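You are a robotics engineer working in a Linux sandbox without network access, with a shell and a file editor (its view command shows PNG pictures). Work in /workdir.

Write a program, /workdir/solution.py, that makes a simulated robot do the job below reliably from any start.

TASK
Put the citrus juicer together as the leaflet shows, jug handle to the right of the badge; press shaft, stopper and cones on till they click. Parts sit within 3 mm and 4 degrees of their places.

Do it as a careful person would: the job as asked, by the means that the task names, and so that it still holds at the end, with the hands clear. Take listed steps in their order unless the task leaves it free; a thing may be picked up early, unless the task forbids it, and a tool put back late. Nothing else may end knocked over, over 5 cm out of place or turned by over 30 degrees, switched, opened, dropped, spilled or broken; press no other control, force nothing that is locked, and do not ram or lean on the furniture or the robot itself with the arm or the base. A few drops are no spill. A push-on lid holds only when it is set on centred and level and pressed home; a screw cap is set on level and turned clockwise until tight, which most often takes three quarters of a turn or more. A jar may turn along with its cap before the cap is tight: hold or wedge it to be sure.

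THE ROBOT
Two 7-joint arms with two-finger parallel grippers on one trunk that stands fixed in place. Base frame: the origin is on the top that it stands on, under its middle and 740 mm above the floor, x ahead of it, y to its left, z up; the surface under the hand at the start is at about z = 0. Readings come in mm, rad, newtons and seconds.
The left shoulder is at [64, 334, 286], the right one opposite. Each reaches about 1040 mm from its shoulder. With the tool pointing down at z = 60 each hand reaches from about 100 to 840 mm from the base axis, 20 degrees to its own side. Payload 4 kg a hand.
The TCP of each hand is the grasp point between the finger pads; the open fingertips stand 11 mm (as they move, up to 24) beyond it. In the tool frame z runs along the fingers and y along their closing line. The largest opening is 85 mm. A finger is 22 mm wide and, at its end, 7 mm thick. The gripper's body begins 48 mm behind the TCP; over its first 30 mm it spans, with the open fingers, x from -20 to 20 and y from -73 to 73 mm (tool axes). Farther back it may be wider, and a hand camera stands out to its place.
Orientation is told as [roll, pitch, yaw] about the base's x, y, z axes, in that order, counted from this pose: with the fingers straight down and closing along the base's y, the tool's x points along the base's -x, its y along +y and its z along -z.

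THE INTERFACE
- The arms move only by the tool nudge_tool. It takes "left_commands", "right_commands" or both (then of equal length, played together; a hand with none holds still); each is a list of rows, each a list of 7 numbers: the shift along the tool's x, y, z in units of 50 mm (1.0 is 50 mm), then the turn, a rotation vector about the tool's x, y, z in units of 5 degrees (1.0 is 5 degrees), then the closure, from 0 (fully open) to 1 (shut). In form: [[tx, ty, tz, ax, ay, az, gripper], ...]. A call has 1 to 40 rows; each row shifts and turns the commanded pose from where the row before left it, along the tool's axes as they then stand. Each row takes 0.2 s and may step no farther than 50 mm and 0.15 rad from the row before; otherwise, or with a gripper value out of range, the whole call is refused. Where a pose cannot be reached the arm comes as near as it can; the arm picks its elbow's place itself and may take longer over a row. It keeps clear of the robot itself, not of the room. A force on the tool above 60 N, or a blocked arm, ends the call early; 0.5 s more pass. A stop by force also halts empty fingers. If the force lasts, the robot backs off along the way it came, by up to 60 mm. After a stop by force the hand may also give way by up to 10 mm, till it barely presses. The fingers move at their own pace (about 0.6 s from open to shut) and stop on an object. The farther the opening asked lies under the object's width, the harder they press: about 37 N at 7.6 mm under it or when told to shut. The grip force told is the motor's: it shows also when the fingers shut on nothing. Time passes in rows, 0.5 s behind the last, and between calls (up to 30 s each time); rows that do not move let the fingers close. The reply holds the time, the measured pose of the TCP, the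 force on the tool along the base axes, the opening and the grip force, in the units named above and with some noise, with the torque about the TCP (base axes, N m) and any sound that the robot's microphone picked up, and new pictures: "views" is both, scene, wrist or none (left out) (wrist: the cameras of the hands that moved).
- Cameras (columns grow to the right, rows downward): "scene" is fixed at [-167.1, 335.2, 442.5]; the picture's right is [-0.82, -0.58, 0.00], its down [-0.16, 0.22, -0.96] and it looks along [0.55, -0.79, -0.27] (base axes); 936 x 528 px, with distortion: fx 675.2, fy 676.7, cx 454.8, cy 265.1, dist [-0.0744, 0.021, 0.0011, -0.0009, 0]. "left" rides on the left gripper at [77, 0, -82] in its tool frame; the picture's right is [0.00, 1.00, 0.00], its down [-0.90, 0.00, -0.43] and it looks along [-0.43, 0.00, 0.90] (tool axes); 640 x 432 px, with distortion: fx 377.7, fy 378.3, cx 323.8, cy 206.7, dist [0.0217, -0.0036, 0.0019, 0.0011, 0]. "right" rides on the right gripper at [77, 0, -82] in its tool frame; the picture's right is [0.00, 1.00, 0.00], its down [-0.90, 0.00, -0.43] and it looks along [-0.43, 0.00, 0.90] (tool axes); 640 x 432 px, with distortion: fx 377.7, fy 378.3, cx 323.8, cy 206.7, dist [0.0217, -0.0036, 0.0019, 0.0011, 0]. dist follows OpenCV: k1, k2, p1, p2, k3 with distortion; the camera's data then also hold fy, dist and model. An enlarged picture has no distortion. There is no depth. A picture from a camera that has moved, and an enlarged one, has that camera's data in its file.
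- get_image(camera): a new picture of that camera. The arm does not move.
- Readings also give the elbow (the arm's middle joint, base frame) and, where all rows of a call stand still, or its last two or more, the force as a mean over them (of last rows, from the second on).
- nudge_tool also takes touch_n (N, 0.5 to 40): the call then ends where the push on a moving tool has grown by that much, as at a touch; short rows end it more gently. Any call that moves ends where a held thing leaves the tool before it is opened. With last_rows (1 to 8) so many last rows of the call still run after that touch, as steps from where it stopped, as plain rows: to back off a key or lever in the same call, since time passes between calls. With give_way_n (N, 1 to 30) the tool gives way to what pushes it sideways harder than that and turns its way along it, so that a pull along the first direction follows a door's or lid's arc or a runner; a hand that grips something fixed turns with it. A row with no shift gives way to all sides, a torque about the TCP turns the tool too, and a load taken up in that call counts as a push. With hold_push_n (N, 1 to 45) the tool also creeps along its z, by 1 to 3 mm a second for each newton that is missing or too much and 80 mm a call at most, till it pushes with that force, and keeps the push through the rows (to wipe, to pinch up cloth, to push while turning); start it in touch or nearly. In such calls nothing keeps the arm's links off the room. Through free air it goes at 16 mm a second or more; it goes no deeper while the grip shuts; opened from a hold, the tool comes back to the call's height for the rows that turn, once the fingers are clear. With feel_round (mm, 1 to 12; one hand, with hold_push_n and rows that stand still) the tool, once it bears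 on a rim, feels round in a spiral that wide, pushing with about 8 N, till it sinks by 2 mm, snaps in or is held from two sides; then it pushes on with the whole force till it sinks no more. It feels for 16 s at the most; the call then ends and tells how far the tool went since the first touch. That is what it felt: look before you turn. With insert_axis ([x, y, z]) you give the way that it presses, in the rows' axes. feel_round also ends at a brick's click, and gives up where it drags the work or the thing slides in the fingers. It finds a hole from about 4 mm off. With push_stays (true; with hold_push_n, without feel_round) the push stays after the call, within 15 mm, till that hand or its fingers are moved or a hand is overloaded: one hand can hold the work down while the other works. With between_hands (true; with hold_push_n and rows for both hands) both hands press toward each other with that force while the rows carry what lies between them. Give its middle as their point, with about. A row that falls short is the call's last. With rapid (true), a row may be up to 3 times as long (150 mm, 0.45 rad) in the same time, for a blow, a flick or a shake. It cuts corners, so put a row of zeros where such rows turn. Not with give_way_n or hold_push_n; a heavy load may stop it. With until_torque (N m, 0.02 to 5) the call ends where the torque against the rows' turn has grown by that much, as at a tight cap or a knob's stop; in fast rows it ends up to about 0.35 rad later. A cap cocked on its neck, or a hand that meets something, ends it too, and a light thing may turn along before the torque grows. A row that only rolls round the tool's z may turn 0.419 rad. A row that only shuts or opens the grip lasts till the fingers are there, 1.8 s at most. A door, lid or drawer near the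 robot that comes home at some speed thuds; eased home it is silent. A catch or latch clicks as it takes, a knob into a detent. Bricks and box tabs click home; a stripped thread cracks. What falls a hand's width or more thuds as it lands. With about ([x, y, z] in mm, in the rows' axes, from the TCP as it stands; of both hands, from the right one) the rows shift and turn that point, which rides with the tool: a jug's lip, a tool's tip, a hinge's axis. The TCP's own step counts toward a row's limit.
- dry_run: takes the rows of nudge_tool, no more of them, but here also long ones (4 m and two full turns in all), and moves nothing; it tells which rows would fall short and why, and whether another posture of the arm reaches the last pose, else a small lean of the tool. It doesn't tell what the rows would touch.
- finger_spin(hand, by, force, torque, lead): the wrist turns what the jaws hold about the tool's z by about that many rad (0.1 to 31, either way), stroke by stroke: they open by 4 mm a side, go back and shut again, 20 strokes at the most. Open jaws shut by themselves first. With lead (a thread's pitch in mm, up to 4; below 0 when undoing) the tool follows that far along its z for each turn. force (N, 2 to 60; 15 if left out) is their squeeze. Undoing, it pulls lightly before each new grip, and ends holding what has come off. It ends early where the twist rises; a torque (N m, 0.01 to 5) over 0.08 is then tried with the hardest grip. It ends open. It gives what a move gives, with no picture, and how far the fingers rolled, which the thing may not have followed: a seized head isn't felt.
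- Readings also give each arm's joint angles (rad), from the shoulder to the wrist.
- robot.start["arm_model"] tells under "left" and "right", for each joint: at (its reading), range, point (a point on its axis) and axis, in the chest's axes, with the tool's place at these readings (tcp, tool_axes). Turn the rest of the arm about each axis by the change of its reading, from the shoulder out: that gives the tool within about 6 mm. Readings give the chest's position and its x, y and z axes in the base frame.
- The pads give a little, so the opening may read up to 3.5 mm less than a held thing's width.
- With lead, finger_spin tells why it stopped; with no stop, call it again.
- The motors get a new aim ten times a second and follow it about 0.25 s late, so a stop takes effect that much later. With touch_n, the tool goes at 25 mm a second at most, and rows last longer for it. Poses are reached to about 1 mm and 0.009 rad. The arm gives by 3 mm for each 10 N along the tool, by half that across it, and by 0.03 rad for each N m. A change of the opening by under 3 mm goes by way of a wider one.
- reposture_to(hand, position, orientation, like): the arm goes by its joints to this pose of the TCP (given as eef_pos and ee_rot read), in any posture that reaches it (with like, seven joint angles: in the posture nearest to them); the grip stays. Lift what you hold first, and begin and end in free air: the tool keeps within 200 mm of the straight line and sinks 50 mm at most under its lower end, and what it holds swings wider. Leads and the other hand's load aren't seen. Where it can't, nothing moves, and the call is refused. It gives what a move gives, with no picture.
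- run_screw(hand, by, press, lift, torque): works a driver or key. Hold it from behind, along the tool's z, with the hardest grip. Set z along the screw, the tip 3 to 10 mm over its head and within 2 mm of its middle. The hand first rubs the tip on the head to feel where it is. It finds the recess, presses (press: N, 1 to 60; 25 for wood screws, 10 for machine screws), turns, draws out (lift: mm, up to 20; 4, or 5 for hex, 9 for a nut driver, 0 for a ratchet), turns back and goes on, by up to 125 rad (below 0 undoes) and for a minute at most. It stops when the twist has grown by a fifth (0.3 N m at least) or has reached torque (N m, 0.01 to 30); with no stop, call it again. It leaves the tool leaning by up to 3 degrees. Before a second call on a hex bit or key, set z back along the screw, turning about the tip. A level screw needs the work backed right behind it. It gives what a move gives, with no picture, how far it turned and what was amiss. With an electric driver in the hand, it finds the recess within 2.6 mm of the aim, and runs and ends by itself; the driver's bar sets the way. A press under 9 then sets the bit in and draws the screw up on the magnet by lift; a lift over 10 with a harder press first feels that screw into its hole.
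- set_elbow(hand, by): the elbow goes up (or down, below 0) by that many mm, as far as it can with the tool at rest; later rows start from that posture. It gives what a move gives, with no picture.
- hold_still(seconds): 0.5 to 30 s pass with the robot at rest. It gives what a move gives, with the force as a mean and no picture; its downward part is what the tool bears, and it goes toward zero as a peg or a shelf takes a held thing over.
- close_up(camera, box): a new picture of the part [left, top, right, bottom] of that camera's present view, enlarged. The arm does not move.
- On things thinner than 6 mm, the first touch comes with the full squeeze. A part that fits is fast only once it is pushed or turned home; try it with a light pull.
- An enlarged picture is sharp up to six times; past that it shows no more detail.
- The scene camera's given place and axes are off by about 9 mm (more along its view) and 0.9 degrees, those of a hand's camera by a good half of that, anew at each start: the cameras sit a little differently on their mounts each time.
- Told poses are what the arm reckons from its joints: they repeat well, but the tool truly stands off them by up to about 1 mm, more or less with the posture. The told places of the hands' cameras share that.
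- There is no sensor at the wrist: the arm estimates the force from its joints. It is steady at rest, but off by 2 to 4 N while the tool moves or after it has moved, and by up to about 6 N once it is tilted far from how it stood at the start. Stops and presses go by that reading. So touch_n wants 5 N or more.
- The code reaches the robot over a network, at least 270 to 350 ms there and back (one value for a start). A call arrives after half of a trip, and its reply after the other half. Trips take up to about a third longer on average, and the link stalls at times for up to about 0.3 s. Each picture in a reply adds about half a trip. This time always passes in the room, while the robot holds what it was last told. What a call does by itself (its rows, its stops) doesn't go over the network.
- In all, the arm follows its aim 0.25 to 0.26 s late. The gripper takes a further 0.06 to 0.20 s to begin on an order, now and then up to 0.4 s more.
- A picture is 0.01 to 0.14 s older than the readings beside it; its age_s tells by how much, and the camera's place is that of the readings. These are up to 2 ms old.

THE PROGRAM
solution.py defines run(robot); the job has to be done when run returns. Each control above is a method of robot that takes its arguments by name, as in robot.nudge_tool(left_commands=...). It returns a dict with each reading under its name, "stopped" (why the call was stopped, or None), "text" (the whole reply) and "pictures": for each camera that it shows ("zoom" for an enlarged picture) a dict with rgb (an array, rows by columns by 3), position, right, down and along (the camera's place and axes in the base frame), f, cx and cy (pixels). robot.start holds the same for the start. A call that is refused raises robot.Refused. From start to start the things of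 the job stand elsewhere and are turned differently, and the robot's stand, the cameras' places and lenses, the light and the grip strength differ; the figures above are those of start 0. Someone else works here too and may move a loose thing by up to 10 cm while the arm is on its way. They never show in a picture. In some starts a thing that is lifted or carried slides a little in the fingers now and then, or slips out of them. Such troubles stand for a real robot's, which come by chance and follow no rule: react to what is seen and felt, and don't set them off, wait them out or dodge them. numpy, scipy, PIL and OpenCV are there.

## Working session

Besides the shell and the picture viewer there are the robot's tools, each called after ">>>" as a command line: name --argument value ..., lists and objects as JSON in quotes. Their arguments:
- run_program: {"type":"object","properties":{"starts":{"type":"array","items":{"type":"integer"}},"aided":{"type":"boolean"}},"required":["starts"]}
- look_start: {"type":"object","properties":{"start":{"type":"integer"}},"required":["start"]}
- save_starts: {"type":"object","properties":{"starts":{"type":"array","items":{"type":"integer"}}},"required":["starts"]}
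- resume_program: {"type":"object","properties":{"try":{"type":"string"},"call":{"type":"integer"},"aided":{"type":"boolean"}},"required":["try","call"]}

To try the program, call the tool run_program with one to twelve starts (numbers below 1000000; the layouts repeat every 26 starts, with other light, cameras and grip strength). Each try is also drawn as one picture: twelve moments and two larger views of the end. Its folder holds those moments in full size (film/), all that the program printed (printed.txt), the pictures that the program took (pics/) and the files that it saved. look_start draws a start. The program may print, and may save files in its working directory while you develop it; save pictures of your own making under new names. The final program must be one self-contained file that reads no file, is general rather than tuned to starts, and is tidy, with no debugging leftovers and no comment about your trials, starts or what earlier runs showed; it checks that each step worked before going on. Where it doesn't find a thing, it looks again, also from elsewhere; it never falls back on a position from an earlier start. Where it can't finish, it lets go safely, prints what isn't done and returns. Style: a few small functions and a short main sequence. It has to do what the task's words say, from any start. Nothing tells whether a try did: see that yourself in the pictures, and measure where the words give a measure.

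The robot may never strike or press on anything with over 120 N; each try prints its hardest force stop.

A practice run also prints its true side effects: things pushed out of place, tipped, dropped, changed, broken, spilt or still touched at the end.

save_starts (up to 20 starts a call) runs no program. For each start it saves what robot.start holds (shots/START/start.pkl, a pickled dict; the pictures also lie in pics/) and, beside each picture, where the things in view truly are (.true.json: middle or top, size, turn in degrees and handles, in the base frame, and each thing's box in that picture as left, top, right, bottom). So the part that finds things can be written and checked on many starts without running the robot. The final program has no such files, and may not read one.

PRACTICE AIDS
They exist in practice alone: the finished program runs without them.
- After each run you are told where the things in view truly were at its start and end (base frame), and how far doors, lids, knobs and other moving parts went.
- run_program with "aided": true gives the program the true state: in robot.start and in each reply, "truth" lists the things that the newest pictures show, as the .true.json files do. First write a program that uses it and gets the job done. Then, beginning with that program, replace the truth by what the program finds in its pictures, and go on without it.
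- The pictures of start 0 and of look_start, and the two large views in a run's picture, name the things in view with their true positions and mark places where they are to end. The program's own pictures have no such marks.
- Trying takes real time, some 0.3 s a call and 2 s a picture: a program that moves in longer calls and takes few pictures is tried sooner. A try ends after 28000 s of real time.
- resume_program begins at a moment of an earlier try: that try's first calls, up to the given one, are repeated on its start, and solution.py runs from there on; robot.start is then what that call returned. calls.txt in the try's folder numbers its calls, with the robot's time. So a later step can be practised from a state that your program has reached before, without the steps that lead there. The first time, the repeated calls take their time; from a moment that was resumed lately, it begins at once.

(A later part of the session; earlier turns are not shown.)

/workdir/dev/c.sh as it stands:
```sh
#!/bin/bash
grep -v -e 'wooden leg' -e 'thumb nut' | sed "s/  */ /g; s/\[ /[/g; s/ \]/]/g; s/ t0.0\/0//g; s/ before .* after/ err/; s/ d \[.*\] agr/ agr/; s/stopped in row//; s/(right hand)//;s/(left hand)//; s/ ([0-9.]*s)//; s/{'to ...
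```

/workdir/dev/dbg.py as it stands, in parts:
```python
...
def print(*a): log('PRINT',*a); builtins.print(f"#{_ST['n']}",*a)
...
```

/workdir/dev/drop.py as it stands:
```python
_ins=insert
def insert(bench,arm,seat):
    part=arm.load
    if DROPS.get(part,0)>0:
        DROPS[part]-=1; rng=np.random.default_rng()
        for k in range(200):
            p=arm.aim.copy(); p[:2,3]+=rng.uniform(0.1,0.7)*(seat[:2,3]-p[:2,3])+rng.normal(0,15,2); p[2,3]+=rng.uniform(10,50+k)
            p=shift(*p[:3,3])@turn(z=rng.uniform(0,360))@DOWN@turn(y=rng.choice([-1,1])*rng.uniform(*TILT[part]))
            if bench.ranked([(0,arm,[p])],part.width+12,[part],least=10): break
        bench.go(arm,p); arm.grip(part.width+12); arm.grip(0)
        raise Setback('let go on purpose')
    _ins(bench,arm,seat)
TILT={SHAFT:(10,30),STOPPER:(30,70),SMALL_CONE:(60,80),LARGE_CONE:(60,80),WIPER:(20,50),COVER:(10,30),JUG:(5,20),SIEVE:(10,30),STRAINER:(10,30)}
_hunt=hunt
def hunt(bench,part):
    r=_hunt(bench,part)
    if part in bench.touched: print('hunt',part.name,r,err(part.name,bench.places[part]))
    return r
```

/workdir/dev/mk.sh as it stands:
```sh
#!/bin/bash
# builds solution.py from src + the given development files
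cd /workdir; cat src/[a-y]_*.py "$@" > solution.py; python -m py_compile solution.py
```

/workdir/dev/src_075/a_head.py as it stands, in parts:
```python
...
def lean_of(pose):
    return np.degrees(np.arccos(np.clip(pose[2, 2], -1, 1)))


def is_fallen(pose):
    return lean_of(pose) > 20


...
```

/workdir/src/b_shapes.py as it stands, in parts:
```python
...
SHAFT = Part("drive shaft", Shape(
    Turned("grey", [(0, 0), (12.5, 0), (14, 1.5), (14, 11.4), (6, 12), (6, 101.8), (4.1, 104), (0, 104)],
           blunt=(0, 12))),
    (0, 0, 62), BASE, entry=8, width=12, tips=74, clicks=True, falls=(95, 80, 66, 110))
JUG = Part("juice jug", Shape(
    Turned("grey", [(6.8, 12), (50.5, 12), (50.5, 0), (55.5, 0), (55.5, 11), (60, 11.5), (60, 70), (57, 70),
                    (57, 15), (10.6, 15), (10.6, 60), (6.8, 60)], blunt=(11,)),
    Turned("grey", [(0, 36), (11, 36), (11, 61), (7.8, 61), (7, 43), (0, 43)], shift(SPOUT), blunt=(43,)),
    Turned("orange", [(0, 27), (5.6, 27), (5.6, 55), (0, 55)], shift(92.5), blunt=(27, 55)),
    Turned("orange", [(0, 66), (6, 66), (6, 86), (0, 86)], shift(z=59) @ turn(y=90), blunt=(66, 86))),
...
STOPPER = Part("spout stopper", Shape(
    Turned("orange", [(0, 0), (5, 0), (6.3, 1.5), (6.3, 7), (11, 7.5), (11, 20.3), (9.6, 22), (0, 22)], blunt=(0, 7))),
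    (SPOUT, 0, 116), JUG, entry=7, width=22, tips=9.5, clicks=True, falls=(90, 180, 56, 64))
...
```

>>> run_program --starts '[312,244]' --aided true

```text
start 312: the program ran to its end; ended at 834 s after 382 calls; force stops 0; side effects: none; picture: runs/101_start312/film.png
truly, at the start (base frame, mm): juicer base middle [315.0, -660.0, 35.0], turned -90.0 degrees; juice jug middle [255.0, -877.0, 35.0], turned -50.0 degrees; fine juice sieve middle [231.0, -473.0, 14.0], turned -3.0 degrees; pulp strainer middle [436.0, -329.0, 17.0], turned 73.0 degrees; pulp wiper middle [449.0, -641.0, 8.0], turned 110.0 degrees; dust cover middle [453.0, -896.0, 37.0], turned -97.0 degrees; drive shaft middle [368.0, -469.0, 52.0], turned 125.0 degrees; spout stopper middle [488.0, -1059.0, 11.0], turned -55.0 degrees; small reamer cone middle [280.0, -324.0, 20.0], turned 166.0 degrees; large reamer cone middle [343.0, -1061.0, 27.0], turned 62.0 degrees; three-armed plate middle [427.0, -15.0, 9.0], turned -90.0 degrees; press spindle middle [325.0, -165.0, 31.0], turned -90.0 degrees; wooden leg middle [300.0, -20.0, 30.0], turned -90.0 degrees; wooden leg middle [300.0, -80.0, 30.0], turned -90.0 degrees; spindle holder middle [325.0, -165.0, 15.0], turned -90.0 degrees; pasta press leaflet middle [629.0, 170.0, 133.0], turned -90.0 degrees
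truly, at the end (base frame, mm): juicer base middle [315.0, -660.0, 35.0], turned -90.0 degrees; juice jug middle [316.0, -666.0, 97.0], turned -90.0 degrees; fine juice sieve middle [316.0, -660.0, 133.0], turned 152.0 degrees; pulp strainer middle [316.0, -660.0, 144.0], turned -1.0 degrees; pulp wiper middle [315.0, -661.0, 138.0], turned 91.0 degrees; dust cover middle [316.0, -661.0, 191.0], turned -97.0 degrees; drive shaft middle [315.0, -660.0, 114.0], turned 109.0 degrees; spout stopper middle [315.0, -583.0, 127.0], turned -99.0 degrees; small reamer cone middle [315.0, -660.0, 167.0], turned 106.0 degrees; large reamer cone middle [315.0, -660.0, 177.0], turned 81.0 degrees
#382 ALL GOOD []

start 244: the program ran to its end; ended at 983 s after 464 calls; force stops 0; side effects: none; picture: runs/101_start244/film.png
truly, at the start (base frame, mm): juicer base middle [285.0, 79.0, 35.0], turned -69.0 degrees; juice jug middle [176.0, -135.0, 35.0], turned -177.0 degrees; fine juice sieve middle [208.0, 339.0, 14.0], turned 107.0 degrees; pulp strainer middle [457.0, 248.0, 17.0], turned -85.0 degrees; pulp wiper middle [444.0, -9.0, 8.0], turned -1.0 degrees; dust cover middle [425.0, -193.0, 37.0], turned -99.0 degrees; drive shaft middle [436.0, 115.0, 52.0], turned 95.0 degrees; spout stopper middle [438.0, 48.0, 11.0], turned -58.0 degrees; small reamer cone middle [367.0, 386.0, 20.0], turned -153.0 degrees; large reamer cone middle [338.0, -325.0, 27.0], turned -92.0 degrees; press spindle middle [325.0, 535.0, 31.0], turned -90.0 degrees; spindle holder middle [325.0, 535.0, 15.0], turned -90.0 degrees; juicer leaflet middle [638.0, 68.0, 133.0], turned -91.0 degrees; three-armed plate middle [427.0, 685.0, 9.0], turned -90.0 degrees
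truly, at the end (base frame, mm): juicer base middle [285.0, 79.0, 35.0], turned -69.0 degrees; juice jug middle [286.0, 73.0, 97.0], turned -69.0 degrees; fine juice sieve middle [283.0, 79.0, 133.0], turned 96.0 degrees; pulp strainer middle [284.0, 79.0, 144.0], turned -34.0 degrees; pulp wiper middle [285.0, 79.0, 138.0], turned 112.0 degrees; dust cover middle [283.0, 80.0, 191.0], turned -47.0 degrees; drive shaft middle [285.0, 79.0, 114.0], turned 130.0 degrees; spout stopper middle [256.0, 151.0, 127.0], turned 158.0 degrees; small reamer cone middle [285.0, 79.0, 167.0], turned 138.0 degrees; large reamer cone middle [285.0, 79.0, 177.0], turned -39.0 degrees; press spindle middle [325.0, 535.0, 31.0], turned -90.0 degrees
#116 Setback: the juice jug is not where it was
#256 ['heard: pop'] pulp strainer
#417 Setback: the hand has met something or lost its load
#464 ALL GOOD []
```

```bash
cd /workdir && n=$(grep -n 'heard: pop' runs/101_start244/log.txt | head -1 | cut -d: -f1); sed -n "$((n-22)),$((n+50))p" runs/101_start244/log.txt | W=170 dev/c.sh; cat dev/few.py
```

```text
 fit v240 juicer base [283.4 79.5 0.] agr 0.60 err [-1.6 0.5 0.] y0.5
 fit v241 fine juice sieve [283.5 79.3 119.] agr 0.78 err [0.5 0.3 -0.5]
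 > pick pulp strainer right
 #242 t541 rep r [457.1, 184.5, 187.5] [0.2 0. -174.3] F [-1.3, 0.5, 0.8] w 85.1 0.2 
 fit v243 pulp strainer [457.9 247. 0.] agr 0.71 err [0.9 -1. -0.1]
 #244 r [457.1, 184.5, 187.9] [0.2 0. -174.3] F [-0.6, 0.6, 0.6] w 14.9 0.0 
 #245 r [463.5, 189.6, 73.4] [0.2 0. -174.3] F [-1.6, 1.5, -1.0] w 14.9 0.1 T10} 
 fit v246 pulp strainer [458.5 247.4 0.] agr 0.62 err [1.5 -0.6 -0.1]
 #247 r [463.8, 190.4, 45.5] [0.2 0. -174.3] F [-0.2, 1.6, -0.3] w 14.9 0.1 T8} 
 #248 r [463.8, 190.3, 45.4] [0.2 0.1 -174.3] F [-0.1, 2.2, -0.4] w 4.0 31.5 
 fit v249 pulp strainer [459.3 247.2 0.] agr 0.63 err [1.3 -0.8 -0.1]
 fit v249 pulp strainer [459.3 246.9 1.3] agr 0.84 err [1.4 -1.1 1.2] t0.3/0
 sight_load v249 true slide [-1.2 -1.5 -0.1] tilt 0 yaw 0.0
 #250 r [464.0, 189.9, 85.8] [0.3 0. -174.3] F [-0.9, 2.1, -2.5] w 4.0 31.2 
 > insert right
 #251 t559 rep r [464.0, 190.4, 210.5] [0.2 0. -174.3] F [0.0, 2.3, -2.6] w 4.0 31.5 
 #252 t562 rep r [330.2, 48.0, 229.2] [0. -0.2 -123.] F [-0.3, 2.2, -0.7] w 4.0 31.4 
 > check_hold right
 fit v253 pulp strainer [282.9 79.9 184.6] agr 0.87 err [0. 1. 1.5] t0.7/0
 sight_load v253 true slide [-0.7 0.2 1.] tilt 0 yaw 0.0
 #254 r [330.5, 48.0, 216.5] [0. -0.2 -123.] F [-1.6, 1.5, -1.6] w 4.0 30.9 T7} 
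 #255 r [330.5, 48.0, 216.5] [0. -0.2 -123.] F [-1.3, 1.6, -1.5] w 4.0 31.0 
 PRINT ['heard: pop'] pulp strainer
 #256 r [330.6, 47.6, 207.0] [0. -0.2 -123.] F [0.9, 2.3, -2.4] w 4.0 31.2 T7} ['heard: pop']
 #257 r [330.7, 47.7, 174.9] [0. -0.2 -123.] F [0.2, -0.2, 0.4] w 4.0 31.6 T7} 
 > check_hold right
 fit v258 pulp strainer [283.8 79.5 130.5] agr 0.69 err [0.9 0.6 1.4] t0.6/0
 sight_load v258 true slide [-0.8 -0.4 0.7] tilt 0 yaw 0.0
 #259 r [330.5, 47.5, 172.9] [-0.1 -0.1 -123.] F [-2.1, -0.5, -0.9] w 4.0 31.2 T7} [' 9 : TOUCH']
 > release right
 #260 r [330.6, 47.7, 172.8] [-0.1 -0.1 -123.] F [-1.0, 0.9, -0.9] w 14.9 0.0 
 #261 r [330.1, 47.9, 200.2] [-0.1 -0.1 -123.] F [-1.1, -0.2, -1.8] w 14.9 0.1 
 #262 r [330.3, 48.1, 200.4] [0.2 0.3 -123.] F [-0.7, -0.5, -0.2] w 85.1 0.1 
 #263 t589 rep r [275.9, 66.4, 274.0] [0.2 -0.2 -118.6] F [-0.8, 0.6, -1.2] w 85.1 0.0 
 fit v265 pulp strainer [282.8 79.2 128.1] agr 0.91 err [-0.1 0.4 1.] t0.7/0
 inspect pulp strainer -0.0013996668790241529
 > press_home
 > press drive shaft
 #266 r [276.2, 66.4, 273.9] [-0.2 0. -118.7] F [-0.4, 1.9, -0.6] w 0.0 28.3 
 #267 t594 rep r [283.7, 79.7, 204.2] [0.1 0. -128.5] F [-0.2, 0.7, -0.6] w 0.0 28.0 
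 fit v268 juicer base [283.6 79. 0.] agr 0.70 err [-1.4 0. 0.] y0.5
 #269 r [283.7, 79.8, 195.2] [0.1 0.1 -128.5] F [-0.3, 0.2, -0.7] w 0.0 28.1 
 #270 r [283.7, 79.7, 195.2] [0.1 0.2 -128.5] F [-0.3, 1.2, -1.7] w 0.0 28.2 
 #271 r [283.7, 79.6, 195.2] [0.1 0.2 -128.5] F [-0.5, -0.1, -1.2] w 0.0 28.0 
 #272 r [283.6, 79.3, 195.0] [0.1 0.2 -128.5] F [0.1, 1.9, -0.9] w 0.0 28.1 
 #273 r [283.3, 79.2, 194.6] [0.1 0.2 -128.5] F [-1.6, 2.3, -1.4] w 0.0 28.3 
 #274 r [283.3, 79.0, 194.5] [0.1 0.2 -128.5] F [0.4, 0.7, -1.7] w 0.0 27.6 
 #275 r [282.9, 79.7, 194.7] [0.1 0.1 -128.4] F [0.7, 1.2, -1.6] w 0.0 28.0 
 #276 r [283.3, 79.4, 194.8] [0.1 0.2 -128.5] F [-0.7, 1.7, -2.0] w 0.0 27.9 
 #277 r [283.3, 79.2, 194.6] [0.1 0.2 -128.5] F [-0.7, 1.5, -1.3] w 0.0 27.7 
 #278 r [283.2, 79.2, 194.5] [0.1 0.1 -128.5] F [-0.5, 0.8, -0.7] w 0.0 27.6 
 #279 r [283.3, 79.3, 194.4] [0.1 0.2 -128.5] F [-1.1, 1.2, -1.5] w 0.0 27.6 
 #280 r [283.3, 79.3, 194.7] [0.1 0.2 -128.5] F [0.3, 1.6, -1.9] w 0.0 28.4 
 #281 r [283.3, 79.1, 194.6] [0.1 0.2 -128.5] F [-1.3, 0.7, -2.6] w 0.0 28.2 
 #282 r [283.1, 79.9, 195.3] [0.1 0.2 -128.5] F [-1.3, 1.4, -2.2] w 0.0 28.2 
 #283 r [283.1, 79.1, 194.5] [0.1 0.1 -128.5] F [-1.0, 0.8, -2.2] w 0.0 28.1 
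 #284 r [283.3, 79.1, 195.0] [0.1 0.2 -128.5] F [-0.8, 0.9, -2.0] w 0.0 28.0 
 #285 r [283.4, 79.2, 194.7] [0.1 0.2 -128.5] F [-0.8, 1.2, -0.6] w 0.0 28.0 
 #286 r [283.2, 79.1, 194.5] [0.1 0.2 -128.5] F [-0.1, 0.4, -0.6] w 0.0 28.6 ['heard: snap']
 #287 r [283.2, 79.2, 204.8] [0.1 0.2 -128.5] F [-0.5, 0.3, -2.3] w 0.0 28.1 
 #288 r [283.2, 79.2, 204.5] [0.1 0.1 -128.5] F [-0.3, 0.6, -2.5] w 85.1 0.0 
 > add_part pulp wiper
 plan right tilt 0 r 499 stopover None
 > sight_seat pulp wiper right
 #289 t626 rep r [284.1, 78.8, 210.2] [0.2 0.1 -58.4] F [0.1, 0.8, -0.8] w 85.1 0.1 
 fit v290 juicer base [284.5 79.3 0.] agr 0.61 err [-0.5 0.3 0.] y0.5
 fit v291 drive shaft [285.7 78.4 62.] agr 0.76 err [0.7 -0.6 0.]
 > pick pulp wiper right
 #292 t633 rep r [444.1, -11.3, 209.6] [-0.1 -0.1 -170.1] F [-0.1, 1.0, -1.9] w 85.1 0.1 
 #293 t635 rep r [444.2, -11.2, 169.1] [0. -0.2 -170.1] F [0.0, 0.2, -0.7] w 85.1 0.1 
 fit v294 pulp wiper [444. -9.5 0.] agr 0.76 err [-0. -0.5 0.] y0.6
 fit v294 pulp wiper [444. -9.5 0.] agr 0.82 err [-0. -0.5 0.] y-0.4
 #295 r [444.3, -11.0, 169.6] [-0.1 -0.1 -170.5] F [0.3, 0.1, -0.5] w 38.3 0.0 
_add=add_part
def add_part(bench,part):
    if part in ONLY: _add(bench,part)
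```

```bash
cd /workdir && cat > dev/e9.py <<'E'
ONLY=[SHAFT,JUG,STOPPER]; DROPS={STOPPER:1}; _FORCE={'on':True}
_rg=righting_grasps; _pk=pick; _pl=plan
def plan(bench,part):
    _FORCE['place']=bench.places[part]; return _pl(bench,part)
def righting_grasps(part,place):
    g=list(_rg(part,place)); e=[x for x in g if x[0]==60]
    return e if e and _FORCE['on'] and place is _FORCE['place'] else g
def pick(bench,part,arm,grasp):
    if part is STOPPER and is_fallen(bench.places[part]):
        print('pick fallen',round(lean_of(bench.places[part])),'end to end' if abs(grasp[2,1])>.9 else 'usual')
        if abs(grasp[2,1])>.9: _FORCE['on']=False
    _pk(bench,part,arm,grasp)
E
dev/mk.sh dev/dbg.py dev/few.py dev/drop.py dev/e9.py
```

```text
(no output)
```

>>> run_program --starts '[312,25,3,8]' --aided true

```text
start 312: the program ran to its end; ended at 726 s after 312 calls; force stops 0; side effects: none; picture: runs/102_start312/film.png
truly, at the start (base frame, mm): juicer base middle [315.0, -660.0, 35.0], turned -90.0 degrees; juice jug middle [255.0, -877.0, 35.0], turned -50.0 degrees; fine juice sieve middle [231.0, -473.0, 14.0], turned -3.0 degrees; pulp strainer middle [436.0, -329.0, 17.0], turned 73.0 degrees; pulp wiper middle [449.0, -641.0, 8.0], turned 110.0 degrees; dust cover middle [453.0, -896.0, 37.0], turned -97.0 degrees; drive shaft middle [368.0, -469.0, 52.0], turned 125.0 degrees; spout stopper middle [488.0, -1059.0, 11.0], turned -55.0 degrees; small reamer cone middle [280.0, -324.0, 20.0], turned 166.0 degrees; large reamer cone middle [343.0, -1061.0, 27.0], turned 62.0 degrees; three-armed plate middle [427.0, -15.0, 9.0], turned -90.0 degrees; press spindle middle [325.0, -165.0, 31.0], turned -90.0 degrees; wooden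 leg middle [300.0, -20.0, 30.0], turned -90.0 degrees; wooden leg middle [300.0, -80.0, 30.0], turned -90.0 degrees; spindle holder middle [325.0, -165.0, 15.0], turned -90.0 degrees; pasta press leaflet middle [629.0, 170.0, 133.0], turned -90.0 degrees
truly, at the end (base frame, mm): juicer base middle [315.0, -660.0, 35.0], turned -90.0 degrees; juice jug middle [316.0, -667.0, 97.0], turned -90.0 degrees; fine juice sieve middle [231.0, -473.0, 14.0], turned -3.0 degrees; pulp strainer middle [436.0, -329.0, 17.0], turned 73.0 degrees; pulp wiper middle [449.0, -641.0, 8.0], turned 110.0 degrees; dust cover middle [453.0, -895.0, 37.0], turned -96.0 degrees; drive shaft middle [315.0, -660.0, 114.0], turned 109.0 degrees; spout stopper middle [315.0, -584.0, 127.0], turned -174.0 degrees; small reamer cone middle [280.0, -324.0, 20.0], turned 166.0 degrees; large reamer cone middle [343.0, -1061.0, 27.0], turned 62.0 degrees
#142 Setback: let go on purpose
#161 hunt spout stopper True [ 1.2 -0.7  0. ] t179.5/180
#164 pick fallen 180 usual
#205 hunt spout stopper True [ 0.8 -0.6 -0. ] t90.6/90
#208 pick fallen 91 end to end
#228 hunt spout stopper True [ 0.5 -0.1  0. ] t90.7/90
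#231 pick fallen 91 usual
#253 hunt spout stopper True [ 0.5 -0.3  0. ] t0.0/0
#312 ALL GOOD []

start 25: the program ran to its end; ended at 814 s after 354 calls; force stops 0; side effects: cj bung on the floor; picture: runs/102_start25/film.png
truly, at the start (base frame, mm): juicer base middle [315.0, -658.0, 35.0], turned -87.0 degrees; juice jug middle [183.0, -893.0, 35.0], turned 94.0 degrees; fine juice sieve middle [226.0, -471.0, 14.0], turned -178.0 degrees; pulp strainer middle [535.0, -323.0, 17.0], turned 97.0 degrees; pulp wiper middle [446.0, -737.0, 8.0], turned -92.0 degrees; dust cover middle [366.0, -890.0, 37.0], turned 109.0 degrees; drive shaft middle [433.0, -596.0, 52.0], turned 75.0 degrees; spout stopper middle [481.0, -943.0, 11.0], turned 123.0 degrees; small reamer cone middle [341.0, -314.0, 20.0], turned 83.0 degrees; large reamer cone middle [252.0, -1039.0, 27.0], turned 93.0 degrees; three-armed plate middle [427.0, -15.0, 9.0], turned -90.0 degrees; press spindle middle [325.0, -165.0, 31.0], turned -90.0 degrees; wooden leg middle [300.0, -20.0, 30.0], turned -90.0 degrees; wooden leg middle [300.0, -80.0, 30.0], turned -90.0 degrees; wooden leg middle [300.0, 40.0, 30.0], turned -90.0 degrees; pasta press leaflet middle [629.0, 170.0, 133.0], turned -90.0 degrees
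truly, at the end (base frame, mm): juicer base middle [315.0, -658.0, 35.0], turned -87.0 degrees; juice jug middle [314.0, -665.0, 97.0], turned -87.0 degrees; fine juice sieve middle [226.0, -471.0, 14.0], turned -178.0 degrees; pulp strainer middle [535.0, -323.0, 17.0], turned 97.0 degrees; pulp wiper middle [446.0, -737.0, 8.0], turned -92.0 degrees; dust cover middle [366.0, -891.0, 37.0], turned 110.0 degrees; drive shaft middle [315.0, -658.0, 114.0], turned 79.0 degrees; small reamer cone middle [341.0, -314.0, 20.0], turned 83.0 degrees; large reamer cone middle [252.0, -1039.0, 27.0], turned 93.0 degrees
#138 ['heard: thud'] spout stopper
#139 Setback: let go on purpose
#140 ['heard: thud, thud'] spout stopper
#182 hunt spout stopper False [ 122.2 -276.9  834. ] t41.4/90
#182 Setback: the spout stopper is nowhere to be seen
#224 hunt spout stopper False [ 122.2 -276.9  834. ] t41.4/90
#224 Setback: the spout stopper is nowhere to be seen
#266 hunt spout stopper False [ 122.2 -276.9  834. ] t41.4/90
#266 Setback: the spout stopper is nowhere to be seen
#308 hunt spout stopper False [ 122.2 -276.9  834. ] t41.4/90
#308 Setback: the spout stopper is nowhere to be seen
#350 hunt spout stopper False [ 122.2 -276.9  834. ] t41.4/90
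#350 Setback: the spout stopper is nowhere to be seen
#350 Giving up: too many setbacks. Not done: spout stopper, fine juice sieve, pulp strainer, pulp wiper, small reamer cone, large reamer cone, dust cover
#354 BAD ['stopper 864.8 0 90']

start 3: the program ran to its end; ended at 644 s after 287 calls; force stops 0; side effects: none; picture: runs/102_start3/film.png
truly, at the start (base frame, mm): juicer base middle [212.0, 129.0, 35.0], turned -156.0 degrees; juice jug middle [133.0, -121.0, 35.0], turned 91.0 degrees; fine juice sieve middle [216.0, 422.0, 14.0], turned 79.0 degrees; pulp strainer middle [394.0, 302.0, 17.0], turned -89.0 degrees; pulp wiper middle [375.0, 150.0, 8.0], turned 58.0 degrees; dust cover middle [337.0, -71.0, 37.0], turned -56.0 degrees; drive shaft middle [341.0, 409.0, 52.0], turned 33.0 degrees; spout stopper middle [288.0, 307.0, 11.0], turned -158.0 degrees; small reamer cone middle [542.0, 373.0, 20.0], turned 149.0 degrees; large reamer cone middle [464.0, -233.0, 27.0], turned 18.0 degrees; press spindle middle [275.0, 585.0, 31.0], turned -90.0 degrees; juicer leaflet middle [579.0, 90.0, 133.0], turned -90.0 degrees; three-armed plate middle [377.0, 735.0, 9.0], turned -90.0 degrees; spindle holder middle [275.0, 585.0, 15.0], turned -90.0 degrees; wooden leg middle [250.0, 670.0, 30.0], turned -90.0 degrees; pasta press leaflet middle [579.0, 920.0, 133.0], turned -90.0 degrees
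truly, at the end (base frame, mm): juicer base middle [212.0, 129.0, 35.0], turned -156.0 degrees; juice jug middle [206.0, 127.0, 97.0], turned -156.0 degrees; fine juice sieve middle [216.0, 422.0, 14.0], turned 79.0 degrees; pulp strainer middle [394.0, 302.0, 17.0], turned -89.0 degrees; pulp wiper middle [375.0, 150.0, 8.0], turned 58.0 degrees; dust cover middle [337.0, -71.0, 37.0], turned -56.0 degrees; drive shaft middle [212.0, 129.0, 114.0], turned 27.0 degrees; spout stopper middle [282.0, 161.0, 127.0], turned 136.0 degrees; small reamer cone middle [542.0, 373.0, 20.0], turned 149.0 degrees; large reamer cone middle [464.0, -233.0, 27.0], turned 18.0 degrees; press spindle middle [275.0, 585.0, 31.0], turned -90.0 degrees; wooden leg middle [250.0, 670.0, 30.0], turned -90.0 degrees; spindle holder middle [275.0, 585.0, 15.0], turned -90.0 degrees
#146 Setback: the hand has met something or lost its load
#167 hunt spout stopper True [ 0.1 -1.7  0. ] t90.8/90
#170 pick fallen 91 end to end
#192 hunt spout stopper True [ 0.4 -1.4  0. ] t90.6/90
#195 pick fallen 91 usual
#228 hunt spout stopper True [-0.3 -1.2  0. ] t0.0/0
#287 ALL GOOD []

start 8: the program ran to its end; ended at 667 s after 298 calls; force stops 0; side effects: none; picture: runs/102_start8/film.png
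truly, at the start (base frame, mm): juicer base middle [358.0, -379.0, 35.0], turned -73.0 degrees; juice jug middle [111.0, -525.0, 35.0], turned -64.0 degrees; fine juice sieve middle [200.0, -149.0, 14.0], turned 141.0 degrees; pulp strainer middle [390.0, -183.0, 17.0], turned -115.0 degrees; pulp wiper middle [483.0, -391.0, 8.0], turned -96.0 degrees; dust cover middle [628.0, -638.0, 37.0], turned 164.0 degrees; drive shaft middle [225.0, -346.0, 52.0], turned -126.0 degrees; spout stopper middle [495.0, -542.0, 11.0], turned -84.0 degrees; small reamer cone middle [473.0, -37.0, 20.0], turned -158.0 degrees; large reamer cone middle [472.0, -746.0, 27.0], turned 177.0 degrees; juicer leaflet middle [625.0, -270.0, 133.0], turned -91.0 degrees; press spindle middle [325.0, 135.0, 31.0], turned -90.0 degrees; spindle holder middle [325.0, 135.0, 15.0], turned -90.0 degrees
truly, at the end (base frame, mm): juicer base middle [358.0, -379.0, 35.0], turned -73.0 degrees; juice jug middle [360.0, -385.0, 97.0], turned -73.0 degrees; fine juice sieve middle [200.0, -149.0, 14.0], turned 141.0 degrees; pulp strainer middle [390.0, -183.0, 17.0], turned -115.0 degrees; pulp wiper middle [483.0, -391.0, 8.0], turned -96.0 degrees; dust cover middle [628.0, -638.0, 37.0], turned 164.0 degrees; drive shaft middle [358.0, -379.0, 114.0], turned -138.0 degrees; spout stopper middle [336.0, -305.0, 127.0], turned 35.0 degrees; small reamer cone middle [473.0, -37.0, 20.0], turned -158.0 degrees; large reamer cone middle [472.0, -746.0, 27.0], turned 177.0 degrees
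#138 Setback: let go on purpose
#157 hunt spout stopper True [-0.1 -0.2  0. ] t180.0/180
#160 pick fallen 180 usual
#183 hunt spout stopper True [-0.5  0.4  0. ] t89.9/90
#186 pick fallen 90 end to end
#206 hunt spout stopper True [-0.2  0.7  0. ] t90.0/90
#209 pick fallen 90 usual
#243 hunt spout stopper True [-0.7 -0.1  0. ] t0.0/0
#298 ALL GOOD []
```

```bash
cd /workdir && dev/mk.sh && cmp solution.py dev/cand_101.py && wc solution.py && grep -n -i -E 'truth|pickle|open\(|imwrite|debug|trial|start [0-9]|TODO|print\(' solution.py; python3 -m pyflakes solution.py 2>&1 | head; cat src/c_vision.py
```

```text
 1445  9320 73359 solution.py
1420:            print("Setback:", why)
1430:        print("The hand could not be taken clear:", why)
1441:        print(f"Giving up: {why}. Not done:", ", ".join(part.name for part in to_do))
1443:        print("Not done: a catch is open and does not click when pressed.")
python3.13: No module named pyflakes
# ---------------------------------------------------------------- seeing

# Log ratios red/green and green/blue, less those of the table top.
TINTS = [("wood", 0, 0), ("grey", -0.16, -0.22), ("grey", -0.27, -0.45), ("blue", -0.47, -0.68),
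         ("orange", 0.3, 0.12), ("orange", 0.42, 0.65), ("yellow", -0.02, 0.8), ("green", -0.55, 0.25),
         ("red", 0.5, -0.27)]
LEAFLET_SLOPE = 0.52
MOUNT = shift(77, 0, -82) @ turn(y=-25.49) @ turn(z=90)
IN_PLACE, CLOSE_BY, NEARBY = (grid(span(reach, 0.75), span(reach, 0.75)) for reach in (0, 1.5, 12))


def fingertips(opening):
    """How far the fingertips stand beyond the TCP."""
    return np.sqrt(57 ** 2 - (opening / 2 - 5.5) ** 2) - 32.8


class View:
    """A picture of a hand camera, with the pose of the tool when it was taken."""

    def __init__(self, picture, arm):
        self.arm, self.tool, self.opening = arm, arm.pose.copy(), arm.opening
        axes = np.c_[picture["right"], picture["down"], picture["along"]]
        self.tool[:3, :3] = Rotation.from_matrix(axes).as_matrix() @ MOUNT[:3, :3].T
        self.focal = np.array([picture["f"], picture.get("fy", picture["f"])])
        self.centre = np.array([picture["cx"], picture["cy"]])
        rgb = np.ascontiguousarray(picture["rgb"])
        if "dist" in picture:
            matrix = np.vstack([np.c_[np.diag(self.focal), self.centre], [0, 0, 1]])
            rgb = cv2.undistort(rgb, matrix, np.array(picture["dist"], float))
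        self.size = np.array(rgb.shape[1::-1])
        self.rgb = cv2.GaussianBlur(rgb.astype(np.float32), (0, 0), 0.9)

    @property
    def camera(self):
        return self.tool @ self.arm.mount

    @property
    def eye(self):
        return self.camera[:3, 3]

    def project(self, points):
        local = moved(inv(self.camera), points)
        return local[..., :2] / np.maximum(local[..., 2:], 1) * self.focal + self.centre

    def scale(self, point):
        """Pixels to the mm."""
        return self.focal[0] / max(moved(inv(self.camera), point)[2], 50)

    def across(self, points, ways):
        """The pixels of edge points, and the edges' normals there."""
        pixels = self.project(points)
        return pixels, unit(self.project(points + 0.1 * ways) - pixels)[..., ::-1] * (1, -1)

    @staticmethod
    def read(image, pixels):
        flat = np.float32(pixels).reshape(-1, 2)
        block = np.resize(flat, (len(flat) // 1024 + 1, 1024, 2))
        values = cv2.remap(image, block, None, cv2.INTER_LINEAR).reshape(-1, *image.shape[2:])
        return values[:len(flat)].reshape(pixels.shape[:-1] + image.shape[2:])

    @cached_property
    def free(self):
        """1 where no finger is in the picture."""
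        mask = np.pad(np.ones(self.size[::-1] - 8, np.float32), 4)
        inner, tip = self.opening / 2, fingertips(self.opening)
        for side, (x, y, front, back) in product((-1, 1), ((12, 9, 1.5, -42), (13, 14, -8, -50), (20, 45, -36, -70))):
            corners = grid((-x, x), (side * (inner - 1), side * (inner + y)), (tip + front, tip + back))
            cv2.fillConvexPoly(mask, cv2.convexHull(np.int32(self.project(moved(self.tool, corners)))), 0)
        return mask

    @cached_property
    def masks(self):
        """For each colour, 1 where the picture shows it."""
        tint = -np.diff(np.log(self.rgb + 6), axis=2)
        wood = tint[(np.abs(tint - (0.21, 0.3)) < (0.11, 0.16)).all(2)]
        tint -= np.median(wood, 0) if len(wood) > 10000 else (0.21, 0.3)
        nearest = np.argmin([((tint - t[1:]) ** 2).sum(2) for t in TINTS], 0)
        names = np.array([t[0] for t in TINTS])
        return {name: (names == name)[nearest] * self.free for name in names} | {"mixed": (nearest > 0) * self.free}

    @cached_property
    def grain(self):
        """The direction of the edges, as a doubled angle whose length is 1 on a clear edge."""
        image = np.log(self.rgb + 15)
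        x, y = (cv2.Sobel(image, -1, *d, scale=1 / 8) for d in ((1, 0), (0, 1)))
        tensor = np.dstack([(x * x - y * y).sum(2), (2 * x * y).sum(2), (x * x + y * y).sum(2)])
        tensor = cv2.GaussianBlur(tensor, (0, 0), self.focal[0] / 600)
        return tensor[..., :2] / (tensor[..., 2:] + 4e-4) * self.free[..., None]


def seen_edges(view, shape, pose, others=()):
    """The shape's edges that neither it nor one of the other (shape, pose) hides."""
    points, ways = shape.edges(moved(inv(pose), view.eye))
    for other, place in others:
        seen = ~other.hides(moved(inv(place) @ pose, points), moved(inv(place), view.eye))
        points, ways = points[seen], ways[seen]
    return points, ways


def match_edges(view, shape, pose, reach, others=()):
    """Pairs model edge points with picture edges up to `reach` mm away; also gives the share that found one."""
    points, ways = seen_edges(view, shape, pose, others)
    pixels, normals = view.across(moved(pose, points), ways @ pose[:3, :3].T)
    before_fingers = (moved(inv(view.tool) @ pose, points) * (1, 0, -1) > (13, -1, -35)).all(1)
    inside = ((pixels > 6) & (pixels < view.size - 6)).all(1)
    keep = inside & (before_fingers | (view.read(view.free, pixels) > 0.9))
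    points, pixels, normals = points[keep], pixels[keep], normals[keep]
    width = max(reach * view.scale(moved(pose, shape.middle)), 1.8)
    steps = np.linspace(-width, width, 41)
    line = pixels[:, None] + steps[:, None] * normals[:, None]
    ahead = normals[:, None, ::-1] * (1.5, -1.5)
    rise = norm(sum(view.read(view.rgb, line + k * ahead + normals[:, None])
                    - view.read(view.rgb, line + k * ahead - normals[:, None]) for k in (-1, 0, 1)), axis=2) / 3
    peaks = (rise[:, 1:-1] >= rise[:, :-2]) & (rise[:, 1:-1] >= rise[:, 2:]) & (rise[:, 1:-1] > 3)
    best = (peaks * rise[:, 1:-1] * np.exp(-(steps[1:-1] / width) ** 2)).argmax(1) + 1
    found = peaks.any(1)
    return points[found], (pixels + steps[best, None] * normals)[found], normals[found], found.sum() / max(len(found), 25)


def misfit(view, pose, points, pixels, normals):
    return ((view.project(moved(pose, points)) - pixels) * normals).sum(1)


def fit(view, shape, pose, frame, spread, others=()):
    """Draws the shape onto the picture's edges; it may shift and turn in `frame` by about `spread`.
    Gives its pose, and how well the picture agrees, up to 1."""
    def placed(x):
        return frame @ nudged(x * spread) @ inv(frame) @ pose

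    x, spread, support = np.zeros(6), np.array(spread, float), 0
    for reach in (2, 1.3, 0.9, 0.6, 0.6):
        *pairs, support = match_edges(view, shape, placed(x), reach, others)
        scale = max(0.4 * reach * view.scale(pose[:3, 3]), 0.6)
        x = least_squares(lambda x: np.r_[softened(misfit(view, placed(x), *pairs) / scale), 2 * x], x, max_nfev=8).x
    return placed(x), support * edge_match(view, shape, placed(x), IN_PLACE, others, due=0.2)[0]


def softened(errors):
    return np.sign(errors) * np.sqrt(np.log1p(errors ** 2))


def colour_match(view, colours, pose, shifts):
    """For each shift of the pose: the share of the right colour, and the share that is in view."""
    right, seen = [], []
    for colour, points in colours:
        pixels = view.project(moved(pose, points) + shifts[:, None])
        seen.append(view.read(view.free, pixels).mean(1))
        right.append(view.read(view.masks[colour], pixels).mean(1))
    return np.sum(right, 0) / (np.sum(seen, 0) + 1e-6), np.mean(seen, 0)


def edge_match(view, shape, pose, shifts, others=(), due=0.7):
    """For each shift of the pose: how well the picture's edges run along the shape's, up to 1 if the due share is in view."""
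    (points, ways), scores = seen_edges(view, shape, pose, others), []
    for batch in np.array_split(shifts, len(shifts) // 1000 + 1):
        pixels, normals = view.across(moved(pose, points[::2]) + batch[:, None], ways[::2] @ pose[:3, :3].T)
        x, y = np.moveaxis(normals, -1, 0)
        agree = (view.read(view.grain, pixels) * np.stack([x * x - y * y, 2 * x * y], -1)).sum((1, 2))
        scores.append(agree / np.maximum(view.read(view.free, pixels).sum(1), due * len(points) / 2 + 1))
    return np.concatenate(scores)


def track(view, shape, pose, shifts, spread, others=(), turns=(0,)):
    """Fits the shape, beginning with the shift and the turn about the vertical that suit the picture best."""
    middle = shift(*moved(pose, shape.middle))
    poses = [middle @ turn(z=angle) @ inv(middle) @ pose for angle in turns]
    scores = np.array([edge_match(view, shape, pose, shifts, others) for pose in poses])
    pose = shift(*shifts[scores.max(0).argmax()]) @ poses[scores.max(1).argmax()]
    return fit(view, shape, pose, shift(*moved(pose, shape.middle)) @ turn(z=yaw_of(pose)), spread, others)


def swivel(view, shape, pose):
    return track(view, shape, pose, CLOSE_BY, (1, 1, 0, 0, 0, 2), turns=span(21, 0.75))[0]


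def trust(view, points):
    """Near views from straight above count the most."""
    rays = view.eye - points
    return unit(rays)[..., 2] ** 4 * (500 / norm(rays, axis=-1)) ** 2


def table_around(view, shape, pose, shifts):
    """For each shift of the pose: the share of bare table just outside the shape's outline."""
    angles, hull = np.arange(14) * np.pi / 7, moved(pose, shape.hull)
    rays = (hull.mean(0) + shifts - view.eye)[:, None]
    ways = unit(np.cross(rays, np.c_[np.cos(angles), np.sin(angles)] @ view.camera[:3, :2].T))
    outermost = (ways @ unit(hull + shifts[:, None] - view.eye).swapaxes(1, 2)).argmax(2)
    pixels = view.project(hull[outermost] + 7 * ways + shifts[:, None])
    return view.read(view.masks["wood"], pixels).sum(1) / np.maximum(view.read(view.free, pixels).sum(1), 9)


def blob_match(view, shape, pose, shifts):
    """For each shift of the pose: how well colours and outline agree, up to 1, and the view's weight."""
    right, seen = colour_match(view, shape.colours, pose, shifts)
    likely = (right > 0.5) & (seen > 0.6)
    right[likely] *= 0.1 + 0.9 * table_around(view, shape, pose, shifts[likely])
    return right * likely, trust(view, pose[:3, 3] + shifts) * (seen > 0.6) * seen ** 4


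def search(views, shape, pose, shifts):
    """Where, among the shifts of the pose, the views show the shape on the table: poses, with scores up to 1."""
    blobs, weights = np.swapaxes([blob_match(view, shape, pose, shifts) for view in views], 0, 1)
    promise = (blobs * np.sqrt(weights / (weights.max(0) + 1e-3))).max(0)
    finds = []
    while len(finds) < 6 and promise.max(initial=0) > 0.2:
        i = promise.argmax()
        promise[norm(shifts - shifts[i], axis=1) < max(shape.radius, 25)] = 0
        near, chosen = shifts[i] + grid(span(15, 1.5), span(15, 1.5)), np.argsort(-weights[:, i])[:4]
        chosen, there = chosen[weights[chosen, i] > 0], shift(*shifts[i]) @ pose
        scores = np.array([blob_match(views[k], shape, pose, near)[0]
                           * edge_match(views[k], shape, there, near - shifts[i]) for k in chosen])
        votes = weights[chosen, i] * scores.max(1).clip(1e-3)
        finds.append((shift(*near[scores[votes.argmax()].argmax()]) @ pose, votes.sum() / weights[chosen, i].sum()))
    return finds


def facing(views, part, pose):
    """The pose, turned about its axis to where the views show the badge, the handle or a blade; and its share in view."""
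    colour, points = part.shape.colours[-1]
    angles = np.arange(-part.leeway, part.leeway, 3)
    ring = np.array([moved(turn(z=angle), points[::2]) for angle in angles])
    right = seen = 0
    for view in views:
        shown = ~part.shape.core.hides(ring.reshape(-1, 3), moved(inv(pose), view.eye)).reshape(ring.shape[:2])
        pixels = view.project(moved(pose, ring))
        right += (view.read(view.masks[colour], pixels) * shown).mean(1)
        seen += (view.read(view.free, pixels) * shown).mean(1)
    score = right - 0.2 * seen
    offsets = wrapped(angles - angles[score.argmax()])
    weights = np.maximum(score - 0.8 * score.max(), 0) * (np.abs(offsets) < 30) + 1e-9
    angle = angles[score.argmax()] + np.average(offsets, weights=weights)
    return pose @ turn(z=wrapped(angle, part.period)), right[score.argmax()]


def share_of(views, colour, points):
    """How many of the views that see each point show the colour there, and how many see it."""
    pixels = [view.project(points) for view in views]
    return (sum(view.read(view.masks[colour], p) for view, p in zip(views, pixels)),
            sum(view.read(view.free, p) for view, p in zip(views, pixels)))


def leaflet_match(views, candidates):
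    """For each (x, y, heading) of the middle of a leaflet's lower edge: how well the views agree, up to 1."""
    sheet = grid([0], span(200, 25), (10, 35, 110))
    beside = np.r_[grid([0], (-245, -220, 220, 245), (10, 25, 40, 55)), grid((-10, -30), span(200, 25))]
    turns, scores = Rotation.from_euler("z", candidates[:, 2:], degrees=True).as_matrix().swapaxes(1, 2), []
    for colour, points in (("grey", sheet), ("wood", beside)):
        points[:, 0] += LEAFLET_SLOPE * points[:, 2]
        right, seen = share_of(views, colour, points @ turns + (candidates * (1, 1, 0))[:, None])
        scores.append((right + 0.15) / (seen + 0.2))
    return np.hstack(scores).mean(1)


def find_leaflet(views, base):
    """The pose of the leaflet that stands behind the juicer's base, and its score up to 1."""
    x, y, angle = grid(np.arange(100, 500, 20), span(260, 20), span(70, 7)).T
    spots = (x + 1j * y) * np.exp(1j * np.radians(angle)) + complex(*base[:2, 3])
    candidates = np.c_[spots.real, spots.imag, angle]
    for step in (16, 8, 4, 2):
        leaders = candidates[np.argsort(leaflet_match(views, candidates))[-12:]]
        candidates = np.vstack(leaders[:, None] + step * grid(span(2, 1), span(2, 1), span(0.3, 0.15)))
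    scores = leaflet_match(views, candidates)
    x, y, angle = candidates[scores > scores.max() - 0.005].mean(0)
    return shift(x, y) @ turn(z=angle), scores.max()


def fit_mount(arm, shape, sightings):
    """Corrects the camera's place on the hand so that all (view, pose) show the shape at one spot, and gives that."""
    pairs = [match_edges(view, shape, pose, 0.8)[:3] for view, pose in sightings]
    first = shift(*sightings[0][1][:2, 3])

    def misfits(x):
        arm.mount = MOUNT @ nudged(x[:6])
        pose = shift(x[6], x[7]) @ first @ np.diag([1 + x[8] / 100] * 2 + [1, 1])
        return np.concatenate([misfit(view, pose, *pair) / view.scale(pose[:3, 3]) for (view, _), pair in zip(sightings, pairs)])

    x, spread = np.zeros(9), np.array([4, 4, 4, 0.5, 0.5, 0.5, 30, 30, 0.5])
    for scale in (5, 0.2):
        x = least_squares(lambda x: np.r_[softened(misfits(x) / scale), x / spread], x).x
    arm.mount = MOUNT @ nudged(x[:6])
    return shift(x[6], x[7]) @ first
```

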